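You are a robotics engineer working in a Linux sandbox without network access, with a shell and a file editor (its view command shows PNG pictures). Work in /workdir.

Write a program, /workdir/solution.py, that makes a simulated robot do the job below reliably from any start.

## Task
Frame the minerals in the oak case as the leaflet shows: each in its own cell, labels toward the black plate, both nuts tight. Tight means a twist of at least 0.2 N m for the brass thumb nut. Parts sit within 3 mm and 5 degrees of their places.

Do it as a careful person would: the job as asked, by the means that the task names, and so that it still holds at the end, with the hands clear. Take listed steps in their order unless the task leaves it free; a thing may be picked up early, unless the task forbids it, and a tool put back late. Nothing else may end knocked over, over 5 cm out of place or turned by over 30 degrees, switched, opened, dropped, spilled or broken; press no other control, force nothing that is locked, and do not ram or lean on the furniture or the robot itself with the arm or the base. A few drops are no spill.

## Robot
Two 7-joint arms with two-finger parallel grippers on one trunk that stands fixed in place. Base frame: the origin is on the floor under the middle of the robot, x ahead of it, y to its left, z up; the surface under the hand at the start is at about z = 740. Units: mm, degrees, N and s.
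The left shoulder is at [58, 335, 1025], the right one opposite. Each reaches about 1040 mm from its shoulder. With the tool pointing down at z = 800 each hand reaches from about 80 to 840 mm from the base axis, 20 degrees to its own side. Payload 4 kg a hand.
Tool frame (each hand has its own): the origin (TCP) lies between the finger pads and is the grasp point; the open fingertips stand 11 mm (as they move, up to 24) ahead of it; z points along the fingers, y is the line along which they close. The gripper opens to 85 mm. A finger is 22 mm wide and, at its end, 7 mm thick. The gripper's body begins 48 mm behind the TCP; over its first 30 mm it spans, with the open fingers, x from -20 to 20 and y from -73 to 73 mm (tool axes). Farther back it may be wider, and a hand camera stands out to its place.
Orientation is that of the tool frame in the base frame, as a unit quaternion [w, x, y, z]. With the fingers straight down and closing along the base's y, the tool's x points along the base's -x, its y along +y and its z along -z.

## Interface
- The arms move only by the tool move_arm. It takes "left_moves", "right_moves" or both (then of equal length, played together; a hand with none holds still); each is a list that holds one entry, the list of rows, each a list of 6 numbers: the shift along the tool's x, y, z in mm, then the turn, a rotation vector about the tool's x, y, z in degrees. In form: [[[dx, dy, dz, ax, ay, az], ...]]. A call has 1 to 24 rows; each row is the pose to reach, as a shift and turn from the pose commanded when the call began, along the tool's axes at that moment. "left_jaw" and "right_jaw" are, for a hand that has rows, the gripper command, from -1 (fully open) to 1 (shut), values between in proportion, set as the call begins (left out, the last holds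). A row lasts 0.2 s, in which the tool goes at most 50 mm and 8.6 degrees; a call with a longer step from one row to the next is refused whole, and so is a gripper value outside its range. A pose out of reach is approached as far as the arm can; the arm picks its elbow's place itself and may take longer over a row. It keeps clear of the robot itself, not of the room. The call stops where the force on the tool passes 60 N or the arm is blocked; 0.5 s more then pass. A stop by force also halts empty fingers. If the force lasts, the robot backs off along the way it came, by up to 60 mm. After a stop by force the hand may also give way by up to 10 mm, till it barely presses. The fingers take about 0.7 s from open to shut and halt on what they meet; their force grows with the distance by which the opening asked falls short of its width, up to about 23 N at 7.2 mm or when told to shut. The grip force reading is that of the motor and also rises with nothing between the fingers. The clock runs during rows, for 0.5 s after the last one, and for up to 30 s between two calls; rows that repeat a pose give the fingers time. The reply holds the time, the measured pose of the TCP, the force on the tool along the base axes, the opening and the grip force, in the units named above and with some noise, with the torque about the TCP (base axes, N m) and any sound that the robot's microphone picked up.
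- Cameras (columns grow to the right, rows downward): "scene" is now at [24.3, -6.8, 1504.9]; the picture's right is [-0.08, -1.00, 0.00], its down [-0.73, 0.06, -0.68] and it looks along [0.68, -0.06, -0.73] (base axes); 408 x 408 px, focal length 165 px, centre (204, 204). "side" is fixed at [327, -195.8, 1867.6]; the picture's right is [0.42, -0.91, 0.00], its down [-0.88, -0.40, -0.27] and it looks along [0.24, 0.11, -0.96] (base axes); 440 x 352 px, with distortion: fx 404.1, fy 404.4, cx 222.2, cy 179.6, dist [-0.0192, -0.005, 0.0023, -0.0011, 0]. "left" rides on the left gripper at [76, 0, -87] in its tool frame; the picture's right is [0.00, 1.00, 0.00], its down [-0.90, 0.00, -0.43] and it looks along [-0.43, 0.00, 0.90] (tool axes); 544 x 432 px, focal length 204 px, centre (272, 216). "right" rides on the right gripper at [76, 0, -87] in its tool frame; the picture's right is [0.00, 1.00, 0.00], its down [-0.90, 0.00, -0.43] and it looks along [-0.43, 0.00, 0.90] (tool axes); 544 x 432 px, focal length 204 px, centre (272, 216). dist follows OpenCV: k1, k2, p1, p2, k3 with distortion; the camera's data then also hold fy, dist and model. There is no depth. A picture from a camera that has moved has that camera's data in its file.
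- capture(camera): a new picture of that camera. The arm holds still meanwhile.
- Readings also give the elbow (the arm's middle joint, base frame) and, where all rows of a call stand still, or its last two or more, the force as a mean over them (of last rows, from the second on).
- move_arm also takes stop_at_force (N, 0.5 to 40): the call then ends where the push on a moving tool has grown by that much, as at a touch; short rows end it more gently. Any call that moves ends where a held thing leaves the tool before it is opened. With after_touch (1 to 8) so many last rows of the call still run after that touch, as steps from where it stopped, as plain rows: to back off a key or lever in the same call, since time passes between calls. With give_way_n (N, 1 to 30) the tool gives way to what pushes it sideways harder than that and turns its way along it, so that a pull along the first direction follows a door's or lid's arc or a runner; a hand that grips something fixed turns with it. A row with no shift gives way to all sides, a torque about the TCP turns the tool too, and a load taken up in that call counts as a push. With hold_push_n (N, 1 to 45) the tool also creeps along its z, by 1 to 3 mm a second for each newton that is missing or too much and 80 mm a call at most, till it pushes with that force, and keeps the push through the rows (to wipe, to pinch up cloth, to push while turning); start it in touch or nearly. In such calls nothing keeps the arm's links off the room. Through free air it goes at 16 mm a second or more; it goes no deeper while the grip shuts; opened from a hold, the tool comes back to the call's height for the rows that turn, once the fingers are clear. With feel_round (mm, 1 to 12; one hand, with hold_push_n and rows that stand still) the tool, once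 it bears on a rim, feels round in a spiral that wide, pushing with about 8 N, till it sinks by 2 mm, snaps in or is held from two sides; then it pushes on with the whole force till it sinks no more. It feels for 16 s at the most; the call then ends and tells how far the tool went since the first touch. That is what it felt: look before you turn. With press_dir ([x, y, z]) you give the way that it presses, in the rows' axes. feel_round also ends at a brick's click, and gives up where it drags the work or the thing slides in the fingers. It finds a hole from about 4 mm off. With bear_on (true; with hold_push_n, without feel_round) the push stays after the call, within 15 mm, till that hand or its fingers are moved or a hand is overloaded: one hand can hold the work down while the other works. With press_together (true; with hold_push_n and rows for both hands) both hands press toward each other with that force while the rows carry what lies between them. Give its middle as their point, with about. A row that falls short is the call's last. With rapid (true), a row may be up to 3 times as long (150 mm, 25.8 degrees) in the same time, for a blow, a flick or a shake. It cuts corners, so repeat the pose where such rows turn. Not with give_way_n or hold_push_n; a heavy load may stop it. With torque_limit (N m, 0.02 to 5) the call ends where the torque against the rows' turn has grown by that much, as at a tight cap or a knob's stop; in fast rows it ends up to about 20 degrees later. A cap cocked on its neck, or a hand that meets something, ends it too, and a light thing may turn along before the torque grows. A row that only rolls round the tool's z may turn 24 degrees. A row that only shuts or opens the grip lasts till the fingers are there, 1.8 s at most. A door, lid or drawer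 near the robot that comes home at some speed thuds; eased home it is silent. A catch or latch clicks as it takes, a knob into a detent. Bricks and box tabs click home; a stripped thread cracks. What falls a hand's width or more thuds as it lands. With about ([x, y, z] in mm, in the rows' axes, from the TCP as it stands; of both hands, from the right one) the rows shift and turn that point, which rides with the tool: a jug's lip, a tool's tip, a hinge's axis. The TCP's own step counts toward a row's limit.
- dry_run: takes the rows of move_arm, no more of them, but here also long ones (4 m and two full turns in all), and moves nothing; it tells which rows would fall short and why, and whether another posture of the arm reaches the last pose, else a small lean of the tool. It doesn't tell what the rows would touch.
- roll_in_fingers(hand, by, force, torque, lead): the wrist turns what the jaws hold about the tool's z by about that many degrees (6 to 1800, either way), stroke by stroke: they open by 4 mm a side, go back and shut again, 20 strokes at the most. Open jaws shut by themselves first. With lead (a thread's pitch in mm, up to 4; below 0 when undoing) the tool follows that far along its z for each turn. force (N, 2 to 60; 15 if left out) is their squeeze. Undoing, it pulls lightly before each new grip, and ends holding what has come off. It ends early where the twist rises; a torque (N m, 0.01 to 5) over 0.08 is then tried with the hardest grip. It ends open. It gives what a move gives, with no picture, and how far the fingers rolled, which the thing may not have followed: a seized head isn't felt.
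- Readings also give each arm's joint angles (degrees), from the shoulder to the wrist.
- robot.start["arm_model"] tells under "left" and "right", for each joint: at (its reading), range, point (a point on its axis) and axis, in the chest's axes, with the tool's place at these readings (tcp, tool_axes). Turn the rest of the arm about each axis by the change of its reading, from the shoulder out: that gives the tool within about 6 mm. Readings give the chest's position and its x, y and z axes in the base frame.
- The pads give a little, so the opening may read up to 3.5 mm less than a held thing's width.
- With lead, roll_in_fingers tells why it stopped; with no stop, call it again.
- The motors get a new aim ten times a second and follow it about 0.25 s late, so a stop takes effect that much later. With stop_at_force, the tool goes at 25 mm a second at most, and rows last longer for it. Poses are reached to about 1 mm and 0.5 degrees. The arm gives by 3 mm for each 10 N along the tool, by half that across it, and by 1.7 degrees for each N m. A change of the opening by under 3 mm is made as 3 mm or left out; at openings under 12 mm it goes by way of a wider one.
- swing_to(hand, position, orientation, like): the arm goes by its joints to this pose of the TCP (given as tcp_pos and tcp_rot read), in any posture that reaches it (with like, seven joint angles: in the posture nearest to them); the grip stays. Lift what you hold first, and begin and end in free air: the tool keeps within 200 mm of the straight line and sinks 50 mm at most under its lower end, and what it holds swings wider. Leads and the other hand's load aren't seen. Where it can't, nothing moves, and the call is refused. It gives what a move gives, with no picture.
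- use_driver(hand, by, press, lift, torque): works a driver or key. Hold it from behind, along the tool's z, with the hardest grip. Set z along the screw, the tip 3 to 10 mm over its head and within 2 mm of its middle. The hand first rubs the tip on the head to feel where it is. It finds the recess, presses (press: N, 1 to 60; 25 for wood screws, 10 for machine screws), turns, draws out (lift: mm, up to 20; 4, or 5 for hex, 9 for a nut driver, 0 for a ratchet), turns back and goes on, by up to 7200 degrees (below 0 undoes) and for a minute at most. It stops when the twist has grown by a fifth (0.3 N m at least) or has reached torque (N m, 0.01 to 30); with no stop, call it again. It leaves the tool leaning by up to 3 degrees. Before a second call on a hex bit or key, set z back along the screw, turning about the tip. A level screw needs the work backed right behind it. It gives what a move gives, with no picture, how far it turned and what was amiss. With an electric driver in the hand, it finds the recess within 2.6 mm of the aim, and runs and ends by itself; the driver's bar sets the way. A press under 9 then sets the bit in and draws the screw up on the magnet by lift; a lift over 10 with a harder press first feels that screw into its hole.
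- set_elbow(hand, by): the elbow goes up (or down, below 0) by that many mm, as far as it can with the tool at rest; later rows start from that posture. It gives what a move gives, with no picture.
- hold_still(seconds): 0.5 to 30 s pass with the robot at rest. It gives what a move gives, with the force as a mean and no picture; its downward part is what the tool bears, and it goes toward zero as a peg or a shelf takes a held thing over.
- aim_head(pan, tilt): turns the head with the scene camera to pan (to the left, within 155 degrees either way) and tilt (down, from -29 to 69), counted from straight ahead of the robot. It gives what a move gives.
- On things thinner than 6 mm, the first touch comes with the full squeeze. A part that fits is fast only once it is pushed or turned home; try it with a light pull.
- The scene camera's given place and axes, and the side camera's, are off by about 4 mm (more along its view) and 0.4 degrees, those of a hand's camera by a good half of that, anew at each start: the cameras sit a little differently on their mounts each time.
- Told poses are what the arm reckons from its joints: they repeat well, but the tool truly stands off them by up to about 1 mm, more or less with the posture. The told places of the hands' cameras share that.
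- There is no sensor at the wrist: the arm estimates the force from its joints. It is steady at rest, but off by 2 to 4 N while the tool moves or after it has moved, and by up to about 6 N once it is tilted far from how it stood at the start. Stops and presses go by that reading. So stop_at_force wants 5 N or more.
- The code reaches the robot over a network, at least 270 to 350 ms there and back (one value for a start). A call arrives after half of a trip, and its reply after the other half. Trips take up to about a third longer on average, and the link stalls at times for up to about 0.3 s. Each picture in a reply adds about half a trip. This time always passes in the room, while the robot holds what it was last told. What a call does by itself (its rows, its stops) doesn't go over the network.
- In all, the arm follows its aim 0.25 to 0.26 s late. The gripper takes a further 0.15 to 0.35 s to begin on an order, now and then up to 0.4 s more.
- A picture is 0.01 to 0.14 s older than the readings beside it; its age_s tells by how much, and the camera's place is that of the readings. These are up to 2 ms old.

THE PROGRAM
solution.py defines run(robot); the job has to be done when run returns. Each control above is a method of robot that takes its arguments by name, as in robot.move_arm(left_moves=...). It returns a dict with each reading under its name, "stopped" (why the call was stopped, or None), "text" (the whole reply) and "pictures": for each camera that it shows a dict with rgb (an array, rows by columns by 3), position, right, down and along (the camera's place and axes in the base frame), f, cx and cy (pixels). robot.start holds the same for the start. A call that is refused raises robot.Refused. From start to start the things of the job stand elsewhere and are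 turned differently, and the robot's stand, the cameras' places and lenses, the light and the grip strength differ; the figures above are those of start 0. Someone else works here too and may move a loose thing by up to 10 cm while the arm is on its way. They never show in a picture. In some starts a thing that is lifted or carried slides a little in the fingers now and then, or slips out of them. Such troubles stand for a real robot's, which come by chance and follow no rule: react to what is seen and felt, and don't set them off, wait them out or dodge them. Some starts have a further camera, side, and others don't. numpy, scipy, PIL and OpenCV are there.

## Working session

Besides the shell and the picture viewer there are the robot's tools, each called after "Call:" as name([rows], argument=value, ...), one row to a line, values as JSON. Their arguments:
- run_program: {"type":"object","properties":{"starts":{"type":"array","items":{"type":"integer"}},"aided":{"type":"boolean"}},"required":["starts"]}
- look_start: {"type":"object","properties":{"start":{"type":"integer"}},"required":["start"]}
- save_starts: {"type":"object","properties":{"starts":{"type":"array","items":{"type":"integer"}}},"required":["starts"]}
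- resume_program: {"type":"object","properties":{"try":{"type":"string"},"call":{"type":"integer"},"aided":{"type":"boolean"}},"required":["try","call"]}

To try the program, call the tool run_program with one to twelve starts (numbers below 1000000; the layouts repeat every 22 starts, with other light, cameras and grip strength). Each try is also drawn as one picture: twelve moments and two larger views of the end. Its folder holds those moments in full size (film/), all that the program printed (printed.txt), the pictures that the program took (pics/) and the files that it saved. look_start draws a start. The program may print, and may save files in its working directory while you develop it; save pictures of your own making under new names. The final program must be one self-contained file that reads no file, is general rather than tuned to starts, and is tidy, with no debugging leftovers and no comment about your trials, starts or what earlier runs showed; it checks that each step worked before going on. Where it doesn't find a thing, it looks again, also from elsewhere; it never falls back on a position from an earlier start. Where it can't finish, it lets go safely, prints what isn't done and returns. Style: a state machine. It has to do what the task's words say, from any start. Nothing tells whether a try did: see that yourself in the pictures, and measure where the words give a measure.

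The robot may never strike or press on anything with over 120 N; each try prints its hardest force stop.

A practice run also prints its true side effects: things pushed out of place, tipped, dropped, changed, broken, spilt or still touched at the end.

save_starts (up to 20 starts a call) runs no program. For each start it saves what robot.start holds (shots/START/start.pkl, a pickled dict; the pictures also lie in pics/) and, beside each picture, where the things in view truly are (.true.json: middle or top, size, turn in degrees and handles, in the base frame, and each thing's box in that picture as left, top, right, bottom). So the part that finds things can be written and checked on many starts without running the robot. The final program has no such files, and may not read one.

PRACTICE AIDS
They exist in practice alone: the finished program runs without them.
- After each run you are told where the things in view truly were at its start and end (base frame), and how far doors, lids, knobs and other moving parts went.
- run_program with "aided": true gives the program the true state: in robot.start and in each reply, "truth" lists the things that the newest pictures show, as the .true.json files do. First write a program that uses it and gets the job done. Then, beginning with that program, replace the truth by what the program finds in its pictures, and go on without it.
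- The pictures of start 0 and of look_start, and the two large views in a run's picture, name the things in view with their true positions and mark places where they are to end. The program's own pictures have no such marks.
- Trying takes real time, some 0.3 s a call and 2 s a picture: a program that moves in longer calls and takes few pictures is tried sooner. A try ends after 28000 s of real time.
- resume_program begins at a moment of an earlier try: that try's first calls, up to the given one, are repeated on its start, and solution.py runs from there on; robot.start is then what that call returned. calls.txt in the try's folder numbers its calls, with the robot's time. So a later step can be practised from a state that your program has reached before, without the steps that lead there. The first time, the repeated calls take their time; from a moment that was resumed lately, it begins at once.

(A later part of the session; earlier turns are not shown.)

```bash
cd /workdir; cat src/c_parts.py src/d_arm.py
```

```text
# ----------------------------------------------------------------------------
# The kit. The case's frame lies in the middle of its underside, x away from the
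# black plate and y to the left; each part's frame lies in its underside too.
# ----------------------------------------------------------------------------

OUTER, INNER = np.array([74.0, 148.0]), np.array([60.0, 122.0])
FLOOR, RIM, STUD_TOP, STUD_Y = 6.0, 46.0, 71.0, 136.0
SLOT_YS = (-62.0, 0.0, 62.0)
DIVIDER_HEIGHT, LONG_HALF, SHORT_HALF = 22.0, 125.25, 63.25
TILE_HALF, TILE_HEIGHT, STONE_X, STONE_TOP = 27.5, 8.0, 4.0, 37.0
FRONT_HEIGHT = 14.0
NUT_RADIUS, NUT_HEIGHT = 13.0, 15.0

OAK, WHITE, DARK, ANY = (1, 0, -0.5), (0.2, 0.3, 0.5), (-0.4, -0.4, -0.2), (0, 0, 0)


def add_walls(shape, height):
    (x, y), (inner_x, inner_y) = OUTER, INNER + 0.8
    for low, high in (((inner_x, -y), (x, y)), ((-x, -y), (-inner_x, y)),
                      ((-x, inner_y), (x, y)), ((-x, -y), (x, -inner_y))):
        shape.box((*low, 0), (*high, height - 0.1))


def case_shape():
    shape = Shape()
    shape.rectangle(-OUTER, OUTER, RIM, OAK)
    x, y = INNER
    ends = [-y, *(slot + side for slot in SLOT_YS for side in (-2.5, 2.5)), y]
    for sign in (1, -1):
        for a, b in zip(ends[::2], ends[1::2]):
            shape.line((sign * x, a, RIM), (sign * x, b, RIM), Z, -sign * X, OAK)
        for side in (1, -1):
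            shape.line((side * 2.5, sign * y, RIM), (side * x, sign * y, RIM), Z, -sign * Y, OAK)
            shape.line((side * 2.5, sign * y, RIM), (side * 2.5, sign * (y + 4), RIM), Z, -side * X, OAK)
            for slot in SLOT_YS:
                edge = slot + side * 2.5
                shape.line((sign * x, edge, RIM), (sign * (x + 4), edge, RIM), Z, -side * Y, OAK)
        shape.box((-3, sign * STUD_Y - 3, RIM), (3, sign * STUD_Y + 3, STUD_TOP))
    add_walls(shape, RIM)
    return shape


def divider_shape(half, notches=()):
    """A divider along y, known by its white top."""
    shape = Shape()
    shape.beyond = Shape()
    for end, side in itertools.product((1, -1), (1, -1)):
        a, b = ((2 * side, end * (half + more), DIVIDER_HEIGHT) for more in (4, 26))
        shape.beyond.line(a, b, Z, side * X, WHITE)
    ends = [-half, *(notch + side for notch in notches for side in (-3.75, 3.75)), half]
    for a, b in zip(ends[::2], ends[1::2]):
        shape.rectangle((-2, a), (2, b), DIVIDER_HEIGHT, WHITE)
    shape.box((-2, -half, 0), (2, half, DIVIDER_HEIGHT - 0.1))
    return shape


def tile_shape():
    shape = Shape()
    corner = np.array([TILE_HALF, TILE_HALF])
    shape.rectangle(-corner, corner, TILE_HEIGHT, DARK, outline=True, trim=3)
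    shape.rectangle(-corner, corner, 0, DARK, face=-Z, outline=True, trim=3)
    shape.rectangle((-25.45, -24.15), (-14.15, 24.15), TILE_HEIGHT, WHITE)
    shape.box((STONE_X - 15, -13, TILE_HEIGHT), (STONE_X + 15, 13, STONE_TOP))
    shape.box((*-corner, 0), (*corner, TILE_HEIGHT - 0.1))
    return shape


def front_shape():
    shape = Shape()
    shape.rectangle(-OUTER, OUTER, FRONT_HEIGHT, OAK)
    shape.rectangle(-INNER, INNER, FRONT_HEIGHT, OAK, hole=True)
    for sign in (1, -1):
        shape.circle((0, sign * STUD_Y, FRONT_HEIGHT), 3.7, OAK, hole=True, count=12)
    add_walls(shape, FRONT_HEIGHT)
    return shape


def nut_shape():
    shape = Shape()
    shape.circle((0, 0, NUT_HEIGHT), 3, (0.5, 0.5, 0), hole=True)
    shape.circle((0, 0, NUT_HEIGHT), NUT_RADIUS, ANY, count=48)
    for x, y in ((12, 5), (9, 9), (5, 12)):
        shape.box((-x, -y, 4), (x, y, NUT_HEIGHT - 0.1))
    return shape


CASE, TILE, FRONT, NUT = case_shape(), tile_shape(), front_shape(), nut_shape()
LONG_DIVIDER, SHORT_DIVIDER = divider_shape(LONG_HALF, SLOT_YS), divider_shape(SHORT_HALF)


# ----------------------------------------------------------------------------
# The arms
# ----------------------------------------------------------------------------

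DOWN = pose(rx=180)          # fingers down, the camera on the far side
FULLY_OPEN = 85.0


class Chain:
    """An arm's joints, after the model that the robot tells."""

    def __init__(self, model, chest):
        self.at, self.limits = np.array(model["at"]), np.array(model["range"])
        self.points = apply(chest, model["point"])
        self.axes = np.array(model["axis"]) @ chest[:3, :3].T
        self.axes /= norm(self.axes, axis=1, keepdims=True)
        self.tool = chest @ frame(model["tool_axes"], model["tcp"])
        self.shoulder, elbow, wrist = self.points[1::2]
        self.wrist = apply(inv(self.tool), wrist)
        self.length = norm(elbow - self.shoulder) + norm(wrist - elbow)

    def slack(self, tool):
        """How much farther the arm could stretch than this pose needs."""
        return self.length - norm(apply(tool, self.wrist) - self.shoulder)

    def forward(self, joints):
        T, points, axes = np.eye(4), [], []
        for point, axis, turn in zip(self.points, self.axes, joints - self.at):
            points.append(apply(T, point))
            axes.append(T[:3, :3] @ axis)
            T = T @ about(point, axis * turn)
        return T @ self.tool, np.array(points), np.array(axes)

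    def posture(self, tool, near=None):
        """The joint angles that reach a pose with the elbow on top, or None."""
        ahead = apply(tool, self.wrist) - self.shoulder
        bearing = self.axes[0, 2] * np.degrees(np.arctan2(ahead[1], ahead[0]))
        joints = np.array([bearing, 45, 0, 70, 0, 60, 0] if near is None else near)
        free = [0, 1, 3, 4, 5, 6]
        for _ in range(40):
            T, points, axes = self.forward(joints)
            miss = np.r_[tool[:3, 3] - T[:3, 3], 5 * six(tool @ inv(T))[3:]]
            if norm(miss) < 0.5:
                room = np.minimum(joints - self.limits[:, 0], self.limits[:, 1] - joints)
                return joints if room.min() > 4 else None
            slopes = np.c_[np.radians(np.cross(axes, T[:3, 3] - points)), 5 * axes][free].T
            step = np.linalg.solve(slopes.T @ slopes + 0.02 * np.eye(6), slopes.T @ miss)
            joints[free] += step * min(1, 20 / np.abs(step).max())
            joints[3] = max(joints[3], 3)
        return None

    def can_go(self, start, end):
        """Whether the joints can follow the straight way between two poses."""
        joints, way = None, six(inv(start) @ end)
        for share in np.linspace(0, 1, 5):
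            joints = self.posture(start @ pose(*share * way), joints)
            if joints is None or abs(joints[6]) > 160:
                return False
        return True


class Arm:
    """One arm with its gripper and camera."""

    def __init__(self, robot, side):
        self.robot, self.side = robot, side
        start = robot.start
        self.chain = Chain(start["arm_model"][side], frame(start["chest axes"], start["chest position"]))
        self.read(start)
        self.told_mount = inv(self.tool) @ camera_pose(start["pictures"][side])
        self.mount = self.told_mount

    def read(self, reply):
        w, x, y, z = reply[self.side + "_tcp_rot"]
        self.tool = pose(*reply[self.side + "_tcp_pos"], *Rotation.from_quat([x, y, z, w]).as_rotvec(degrees=True))
        self.joints = np.array(reply[self.side + "_joint angles"])
        self.force = np.array(reply[self.side + "_ft_force"])
        self.opening = reply[self.side + "_gripper_width"]
        self.stopped, self.text = reply["stopped"], reply["text"]

    def play(self, rows, opening=None, **options):
        if opening is not None:
            options[self.side + "_jaw"] = float(np.clip(1 - 2 * opening / FULLY_OPEN, -1, 1))
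        options[self.side + "_moves"] = [np.asarray(rows, float).tolist()]
        self.read(self.robot.move_arm(**options))

    def move(self, target, step=30.0, rest=0, **options):
        """Goes straight to a pose in rows of at most step mm, and rests there for some rows."""
        way = six(inv(self.tool) @ target)
        count = max(norm(way[:3]) / step, norm(way[3:]) / min(8.0, step / 3), 1)
        count = min(int(np.ceil(count)), 24 - rest)
        self.play([way * min(1, (i + 1) / count) for i in range(count + rest)], **options)

    def jaws(self, opening):
        self.play(np.zeros((5, 6)), opening)

    def swing(self, target):
        """Goes to a pose through free air by the joints, and ends with the elbow on top."""
        x, y, z, w = Rotation.from_matrix(target[:3, :3]).as_quat()
        self.read(self.robot.swing_to(hand=self.side, position=target[:3, 3].tolist(), orientation=[w, x, y, z],
                                      like=self.chain.posture(target).tolist()))

    def look(self):
        picture = self.robot.capture(camera=self.side)["pictures"][self.side]
        self.tool = camera_pose(picture) @ inv(self.told_mount)
        return View(picture, self.tool, self.mount, self.opening)


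def camera_pose(picture):
    return frame([picture["right"], picture["down"], picture["along"]], picture["position"])
```

```bash
cd /workdir; cat src/e_find.py src/f_plan.py; cat xb.py xlib.py x5.py
```

```text
# ----------------------------------------------------------------------------
# Searching the bench
# ----------------------------------------------------------------------------

BENCH = ((300.0, -800.0), (1000.0, 700.0))
CELL = 2.0


def edge_map(views, z, tint, area):
    """The edges at height z seen from above: per cell a direction, of length up to 1, toward the brighter side."""
    (x0, y0), (x1, y1) = area
    grid = np.stack(np.meshgrid(np.arange(x0, x1, CELL), np.arange(y0, y1, CELL), z), -1)[:, :, 0]
    total, weights = 0, 0
    for view in views:
        level = (view.colours(view.project(grid)) @ np.float32(tint))
        slope = np.dstack([cv2.Sobel(level, -1, 1, 0), cv2.Sobel(level, -1, 0, 1)]) / 8
        coarse = grid[::4, ::4]
        seen = view.sees(coarse.reshape(-1, 3)).reshape(coarse.shape[:2])
        weight = seen * (300 / norm(coarse - view.camera[:3, 3], axis=2)) ** 3
        weight = cv2.resize(weight.astype(np.float32), level.shape[::-1])[..., None]
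        total = total + weight * slope / np.hypot(norm(slope, axis=2, keepdims=True), 3)
        weights = weights + weight
    return total / (weights + 0.05)


def guesses(views, shape, board, period, count, area=BENCH):
    """The level poses at which the shape's upper edges suit the views best."""
    rows = shape.rows[(shape.rows[:, 5] > 0) & shape.rows[:, 9:12].any(1)]
    points, tint = rows[:, :3], rows[0, 9:12]
    bright = -rows[:, 6:9] * np.sign(rows[:, 9:12] @ tint)[:, None] / len(rows)
    edges = edge_map(views, board + points[0, 2], tint, area)
    radius = norm(points[:, :2], axis=1).max()
    half = int(radius / CELL) + 2
    yaws = np.linspace(0, period, int(np.radians(period) * radius / 3) + 1, endpoint=False)
    best, best_yaw = np.zeros((2, *edges.shape[:2]), np.float32)
    for yaw in yaws:
        kernel = np.zeros((2 * half + 1, 2 * half + 1, 2), np.float32)
        cells = np.rint(apply(pose(rz=yaw), points) / CELL).astype(int) + half
        np.add.at(kernel, (cells[:, 1], cells[:, 0]), apply(pose(rz=yaw), bright)[:, :2])
        score = sum(cv2.filter2D(edges[..., k], -1, kernel[..., k], borderType=cv2.BORDER_CONSTANT) for k in (0, 1))
        best_yaw[score > best] = yaw
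        best = np.maximum(best, score)
    poses = []
    for _ in range(count):
        row, column = np.unravel_index(best.argmax(), best.shape)
        poses.append((best[row, column], pose(*(area[0] + CELL * np.array([column, row])), board, rz=best_yaw[row, column])))
        cv2.circle(best, (int(column), int(row)), int(max(radius / 3, 20) / CELL), 0, -1)
    return poses


def agreement(views, shape, T):
    matches = [Match(view, shape, T, 1.5) for view in views]
    return sum((np.abs(m.misses(T)) < 0.7).sum() for m in matches) / max(1, sum(m.expected for m in matches))


# ----------------------------------------------------------------------------
# Choosing a hand and a grip
# ----------------------------------------------------------------------------

CARRY_HEIGHT = STUD_TOP + 12          # of a carried part's underside above the board
LEAST_SLACK = 7.0

# hand: the tool's pose in the part's frame. tilt: how far a standing part is tipped as the fingers shut on it.
Grip = namedtuple("Grip", "cost hand tilt")
# width: between the pads. opening: on the way to the part. turns: those that leave the part the same.
# entry: the height above its place at which it meets its guides. marks: the points that meet them.
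Kind = namedtuple("Kind", "shape width opening turns entry marks grips")
Plan = namedtuple("Plan", "cost arm grip start place")


def grip(x, y, depth, turn, pitch, width, tilt=0.0, cost=0.0):
    """Fingertips at x, y and no lower than depth, leaning away from the camera by pitch."""
    depth += 11 * np.sin(np.radians(abs(pitch)))
    hand = pose(x, y, depth, rz=turn) @ pose(ry=-pitch) @ DOWN @ pose(z=-fingertip(width))
    return Grip(cost + abs(pitch) / 10 + abs(tilt) / 2, hand, about(8 * Z, tilt * Y))


def divider_grips(offsets, pitches):
    return [grip(0, y, 8, 90, pitch, 4, tilt, cost=abs(y) / 20 - min(pitch, 0) / 10)
            for y, pitch, tilt in itertools.product(offsets, pitches, (0, 4, -4, 7, -7))]


LONG = Kind(LONG_DIVIDER, 4.0, 18.0, (0, 180), RIM - FLOOR, [(0, -LONG_HALF, 0), (0, LONG_HALF, 0)],
            divider_grips((0, -12, 12), range(15, 46, 5)))
SHORT = Kind(SHORT_DIVIDER, 4.0, 18.0, (0, 180), RIM - FLOOR, [(0, -SHORT_HALF, 0), (0, SHORT_HALF, 0)],
             divider_grips((-34, -26, -18, 18, 26, 34), range(-30, 51, 5)))
SPECIMEN = Kind(TILE, 23.0, 38.0, (0,), RIM - FLOOR, [(-TILE_HALF, 0, 0), (TILE_HALF, 0, 0)],
                [grip(STONE_X, 0, TILE_HEIGHT + 4, turn, pitch, 22, cost=turn / 90)
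                 for turn in (0, 180) for pitch in range(-30, 41, 5)])
GLAZED = Kind(FRONT, 14.0, 30.0, (0, 180), STUD_TOP - RIM, [(0, -STUD_Y, 0), (0, STUD_Y, 0)],
              [grip(x, 0, 5, 90, pitch, 14) for x in (-67, 67) for pitch in range(20, 41, 5)])
THUMB_NUT = Kind(NUT, 26.0, 44.0, range(0, 360, 45), STUD_TOP - RIM - FRONT_HEIGHT, [(0, 0, 0)],
                 [grip(0, 0, 4.5, 0, pitch, 26) for pitch in range(0, 41, 10)])


@functools.cache
def hand_points(opening):
    """Points all over the gripper, its camera and the wrist, in the tool frame."""
    boxes = [*gripper_boxes(opening), ((38, -25, -120), (95, 25, -78)), ((-45, -45, -220), (45, 45, -140))]
    points = []
    for low, high in boxes:
        grid = np.stack(np.meshgrid(*(np.linspace(a, b, int((b - a) / 6) + 2) for a, b in zip(low, high))), -1)
        points.append(grid[((grid == low) | (grid == high)).any(-1)])
    return np.concatenate(points)


def is_clear(points, board, obstacles, margin=1.5):
    """Whether these points stay above the board and out of the obstacles."""
    points = points[points[:, 2] < board + CARRY_HEIGHT]
    if (points[:, 2] < board + margin).any():
        return False
    for T, boxes in obstacles:
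        local, boxes = apply(inv(T), points)[:, None], np.asarray(boxes)
        if ((local > boxes[:, 0] - margin) & (local < boxes[:, 1] + margin)).all(2).any():
            return False
    return True


def best_plan(arms, kind, grips, start, place, board, obstacles):
    """The easiest way to take a part from the start to the place, or None."""
    starts, places = ([T @ pose(rz=turn) for turn in kind.turns] for T in (start, place))
    options = []
    for arm, choice in itertools.product(arms, grips):
        slack = arm.chain.slack
        for start in starts:
            pick = start @ choice.tilt @ choice.hand
            room = min(slack(pick), slack(raised(pick, 40)))
            if room < LEAST_SLACK or slack(pick) < slack(start @ choice.hand) - 1e-6:
                continue
            for place in places:
                put, high = place @ choice.hand, at_height(place, board + CARRY_HEIGHT) @ choice.hand
                least = min(room, slack(put), slack(high))
                turning = abs(wrap(yaw_of(put) - yaw_of(pick))) / 400 + abs(yaw_of(put)) / 2000
                if least > LEAST_SLACK:
                    cost = choice.cost + max(0.0, 40 - least) / 12 - least / 1000 + turning
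                    options.append(Plan(cost, arm, choice, start, place))
    for plan in sorted(options, key=lambda option: option.cost):
        pick, put = plan.start @ plan.grip.tilt @ plan.grip.hand, plan.place @ plan.grip.hand
        if (is_clear(apply(pick, hand_points(kind.opening)), board, obstacles)
                and is_clear(apply(put, hand_points(kind.width + 5)), board, obstacles)
                and plan.arm.chain.can_go(pick, put)):
            return plan
    return None


def free_spots(area, board, obstacles):
    """Points of the area (a convex outline) with room for a specimen or a nut."""
    room = np.array([(x, y, 5) for x in range(-40, 41, 4) for y in range(-40, 41, 4)])
    solids = [(T, [(np.min(boxes, (0, 1)), np.max(boxes, (0, 1)))]) for T, boxes in obstacles]
    (x0, y0), (x1, y1) = area.min(0), area.max(0)
    return [(x, y) for x in np.arange(x0, x1, 15.0) for y in np.arange(y0, y1, 15.0)
            if cv2.pointPolygonTest(area, (float(x), float(y)), False) >= 0
            and is_clear(room + (x, y, board), board, solids)]


import sys,base64
s=''.join(open('src/'+f).read() for f in ('a_base.py','b_edges.py','c_parts.py','d_arm.py'))+open('xlib.py').read()
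if len(sys.argv)>2: s+='STATE=%r\n'%base64.b64encode(open(sys.argv[2],'rb').read())
s+=open(sys.argv[1]).read()
open('solution.py','w').write(s); compile(s,'s','exec')
# ---- development helpers ----
import pickle, base64, time
np.set_printoptions(suppress=True, precision=2, linewidth=200)
LOG=[]
class Spy:
    def __init__(s, robot, n=0): s.r=robot; s.start=robot.start; s.Refused=robot.Refused; s.n=n; s.last=robot.start
    def __getattr__(s, name):
        f=getattr(s.r,name)
        def g(**kw):
            s.n+=1; rep=f(**kw); s.last=rep
            return rep
        return g
def say(a,tag=''):
    rep=a.robot.last
    extra=[l for l in a.text.split('\n') if l.split(':')[0] not in rep and not l.startswith(('left_','right_','chest','head','time'))]
    print(f'#{a.robot.n}',tag,a.side[0],rep.get('time'),a.tool[:3,3],six(a.tool@DOWN)[3:],'F',a.force,'Tq',rep.get(a.side+'_ft_torque'),'w',a.opening,rep.get(a.side+'_finger_force'),a.joints.round().astype(int),a.stopped or '',extra or '')
def shot(a,tag=''):
    v=a.look(); LOG.append(dict(tag=tag,side=a.side,rgb=v.rgb.astype(np.uint8),tool=v.tool,mount=a.mount,w=a.opening,n=a.robot.n)); return v
def savelog(): pickle.dump(LOG,open('log.pkl','wb'))
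def thing(robot,name):
    return [pose(t['centre'][0],t['centre'][1],749,rz=t['yaw']+90) for t in robot.start['truth'] if t['name'].startswith(name)]
def keep(name,robot,**st):
    arms=[v for v in st.values() if isinstance(v,Arm)]
    for a in arms: a.robot=None
    pickle.dump((robot.n,{k:(('arm',{**v.__dict__,'chain':v.chain.__dict__}) if isinstance(v,Arm) else v) for k,v in st.items()}),open(name+'.pkl','wb'))
    for a in arms: a.robot=robot
    print('kept',name,robot.n)
def restore(robot):
    n,st=pickle.loads(base64.b64decode(STATE)); robot=Spy(robot,n)
    for k,v in st.items():
        if isinstance(v,tuple) and len(v)==2 and isinstance(v[0],str) and v[0]=='arm':
            a=Arm.__new__(Arm); a.__dict__.update(v[1]); c=Chain.__new__(Chain); c.__dict__.update(v[1]['chain']); a.chain=c; a.robot=robot; st[k]=a
    return robot,st
def hand_div(side,off,pitch,roll=0,tip=6):
    tip+=11*np.sin(np.radians(abs(pitch)))
    return pose(y=off,z=tip)@pose(rz=90*side)@pose(ry=-pitch)@pose(z=8)@pose(rx=roll)@pose(z=-8)@DOWN@pose(z=-fingertip(4))
def up(T,h): return pose(z=h)@T
def pick_div(a,P,shape,H,roll_H=None):
    G=H if roll_H is None else roll_H
    a.swing(up(P@G,110)); a.jaws(22); say(a,'over')
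    v=shot(a,'div'); P,sh=fit([v],shape,P,(3,3,0,0,0,2)); print('fit1',six(P),sh)
    a.move(up(P@G,35),rest=2); say(a,'near')
    v=shot(a,'div'); P,sh=fit([v],shape,P,(1,1,0,0,0,.5),(3,1.5)); print('fit2',six(P),sh)
    a.move(P@G,step=8,rest=1,stop_at_force=10); say(a,'down')
    a.jaws(0); say(a,'shut'); shot(a,'shut')
    a.move(up(a.tool,6),step=2,rest=1); say(a,'lift6')
    a.move(up(a.tool,25),step=5,rest=2); say(a,'lift')
    v=shot(a,'held'); Q,sh=fit([v],shape,v.tool@inv(H),(.7,2,2,2,.3,.5)); held=inv(v.tool)@Q; print('held',six(H@held),sh)
    return held
def servo(a,C,shape,held,goal,h,n=3):
    for i in range(n):
        v=shot(a,'servo')
        Q,s1=fit([v],shape,v.tool@held,(.4,1,.7,.7,.1,.2),(3,1.5)); held=inv(v.tool)@Q
        C,s2=fit([v],CASE,C,(1,1,.4,0,0,.3),(3,1.5),[(Q,shape.boxes)])
        e=six(inv(C@up(goal,h))@Q); print('servo',e,round(s1,2),round(s2,2),six(C))
        if abs(e[:2]).max()<.2 and abs(e[5])<.06: break
        a.move(C@up(goal,h)@inv(held),rest=3); say(a,'corr')
    return C,held
def settle(a,T,pts,tol,n=10):
    dn=np.r_[T[:3,:3].T@[0,0,-1],0,0,0]; yaw=np.r_[0,0,0,T[:3,:3].T@Z]
    for k in range(n):
        w=six(inv(a.tool)@T)*(1 if k==0 else .6); d=-3*dn+1.2*yaw
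        a.play([w+d,w+d,w-3*dn,w-3*dn,w,w,w,w])
        e=norm((apply(a.tool,pts)-apply(T,pts))[:,:2],axis=1).max()
        if e<tol: break
    print('  settled',k+1,round(e,2))
def run(robot):
    robot=Spy(robot)
    L,R=Arm(robot,'left'),Arm(robot,'right')
    C0=thing(robot,'oak spec')[0]
    for a,sg in ((L,1),(R,-1)):
        a.swing(pose(350,sg*380,1030)@DOWN)
    for a,sg in((R,-1),(L,1)):
        V=[]
        for yaw,lean in ((0,0),(80,0),(80,25),(0,30),(-80,25),(-80,0)):
            for extra in range(0,45,3):
                d=C0[:3,3]-a.chain.shoulder; ax=np.cross(Z,d); ax/=norm(ax)
                T=about(apply(C0,(0,0,RIM)),-ax*(lean+extra))@C0@pose(z=RIM+115,rz=yaw)@pose(x=-45)@DOWN
                if a.chain.slack(T)>20 and a.chain.posture(T) is not None: break
            a.swing(T)
            V.append(shot(a,'cal'))
        C,m,share=calibrate(V,a.told_mount,CASE,C0); a.mount=m
        print('cal',six(C),six(inv(a.told_mount)@m),share)
        for x,y,z,p in ((470,110,1020,30),(470,400,1020,30),(600,260,980,25),(420,0,1000,35)):
            a.swing(pose(x,sg*y,z,ry=-p)@DOWN); shot(a,'look')
        a.swing(pose(350,sg*380,1030)@DOWN)
    LOG.append(dict(tag='truth',truth=robot.start['truth']))
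    savelog()
```

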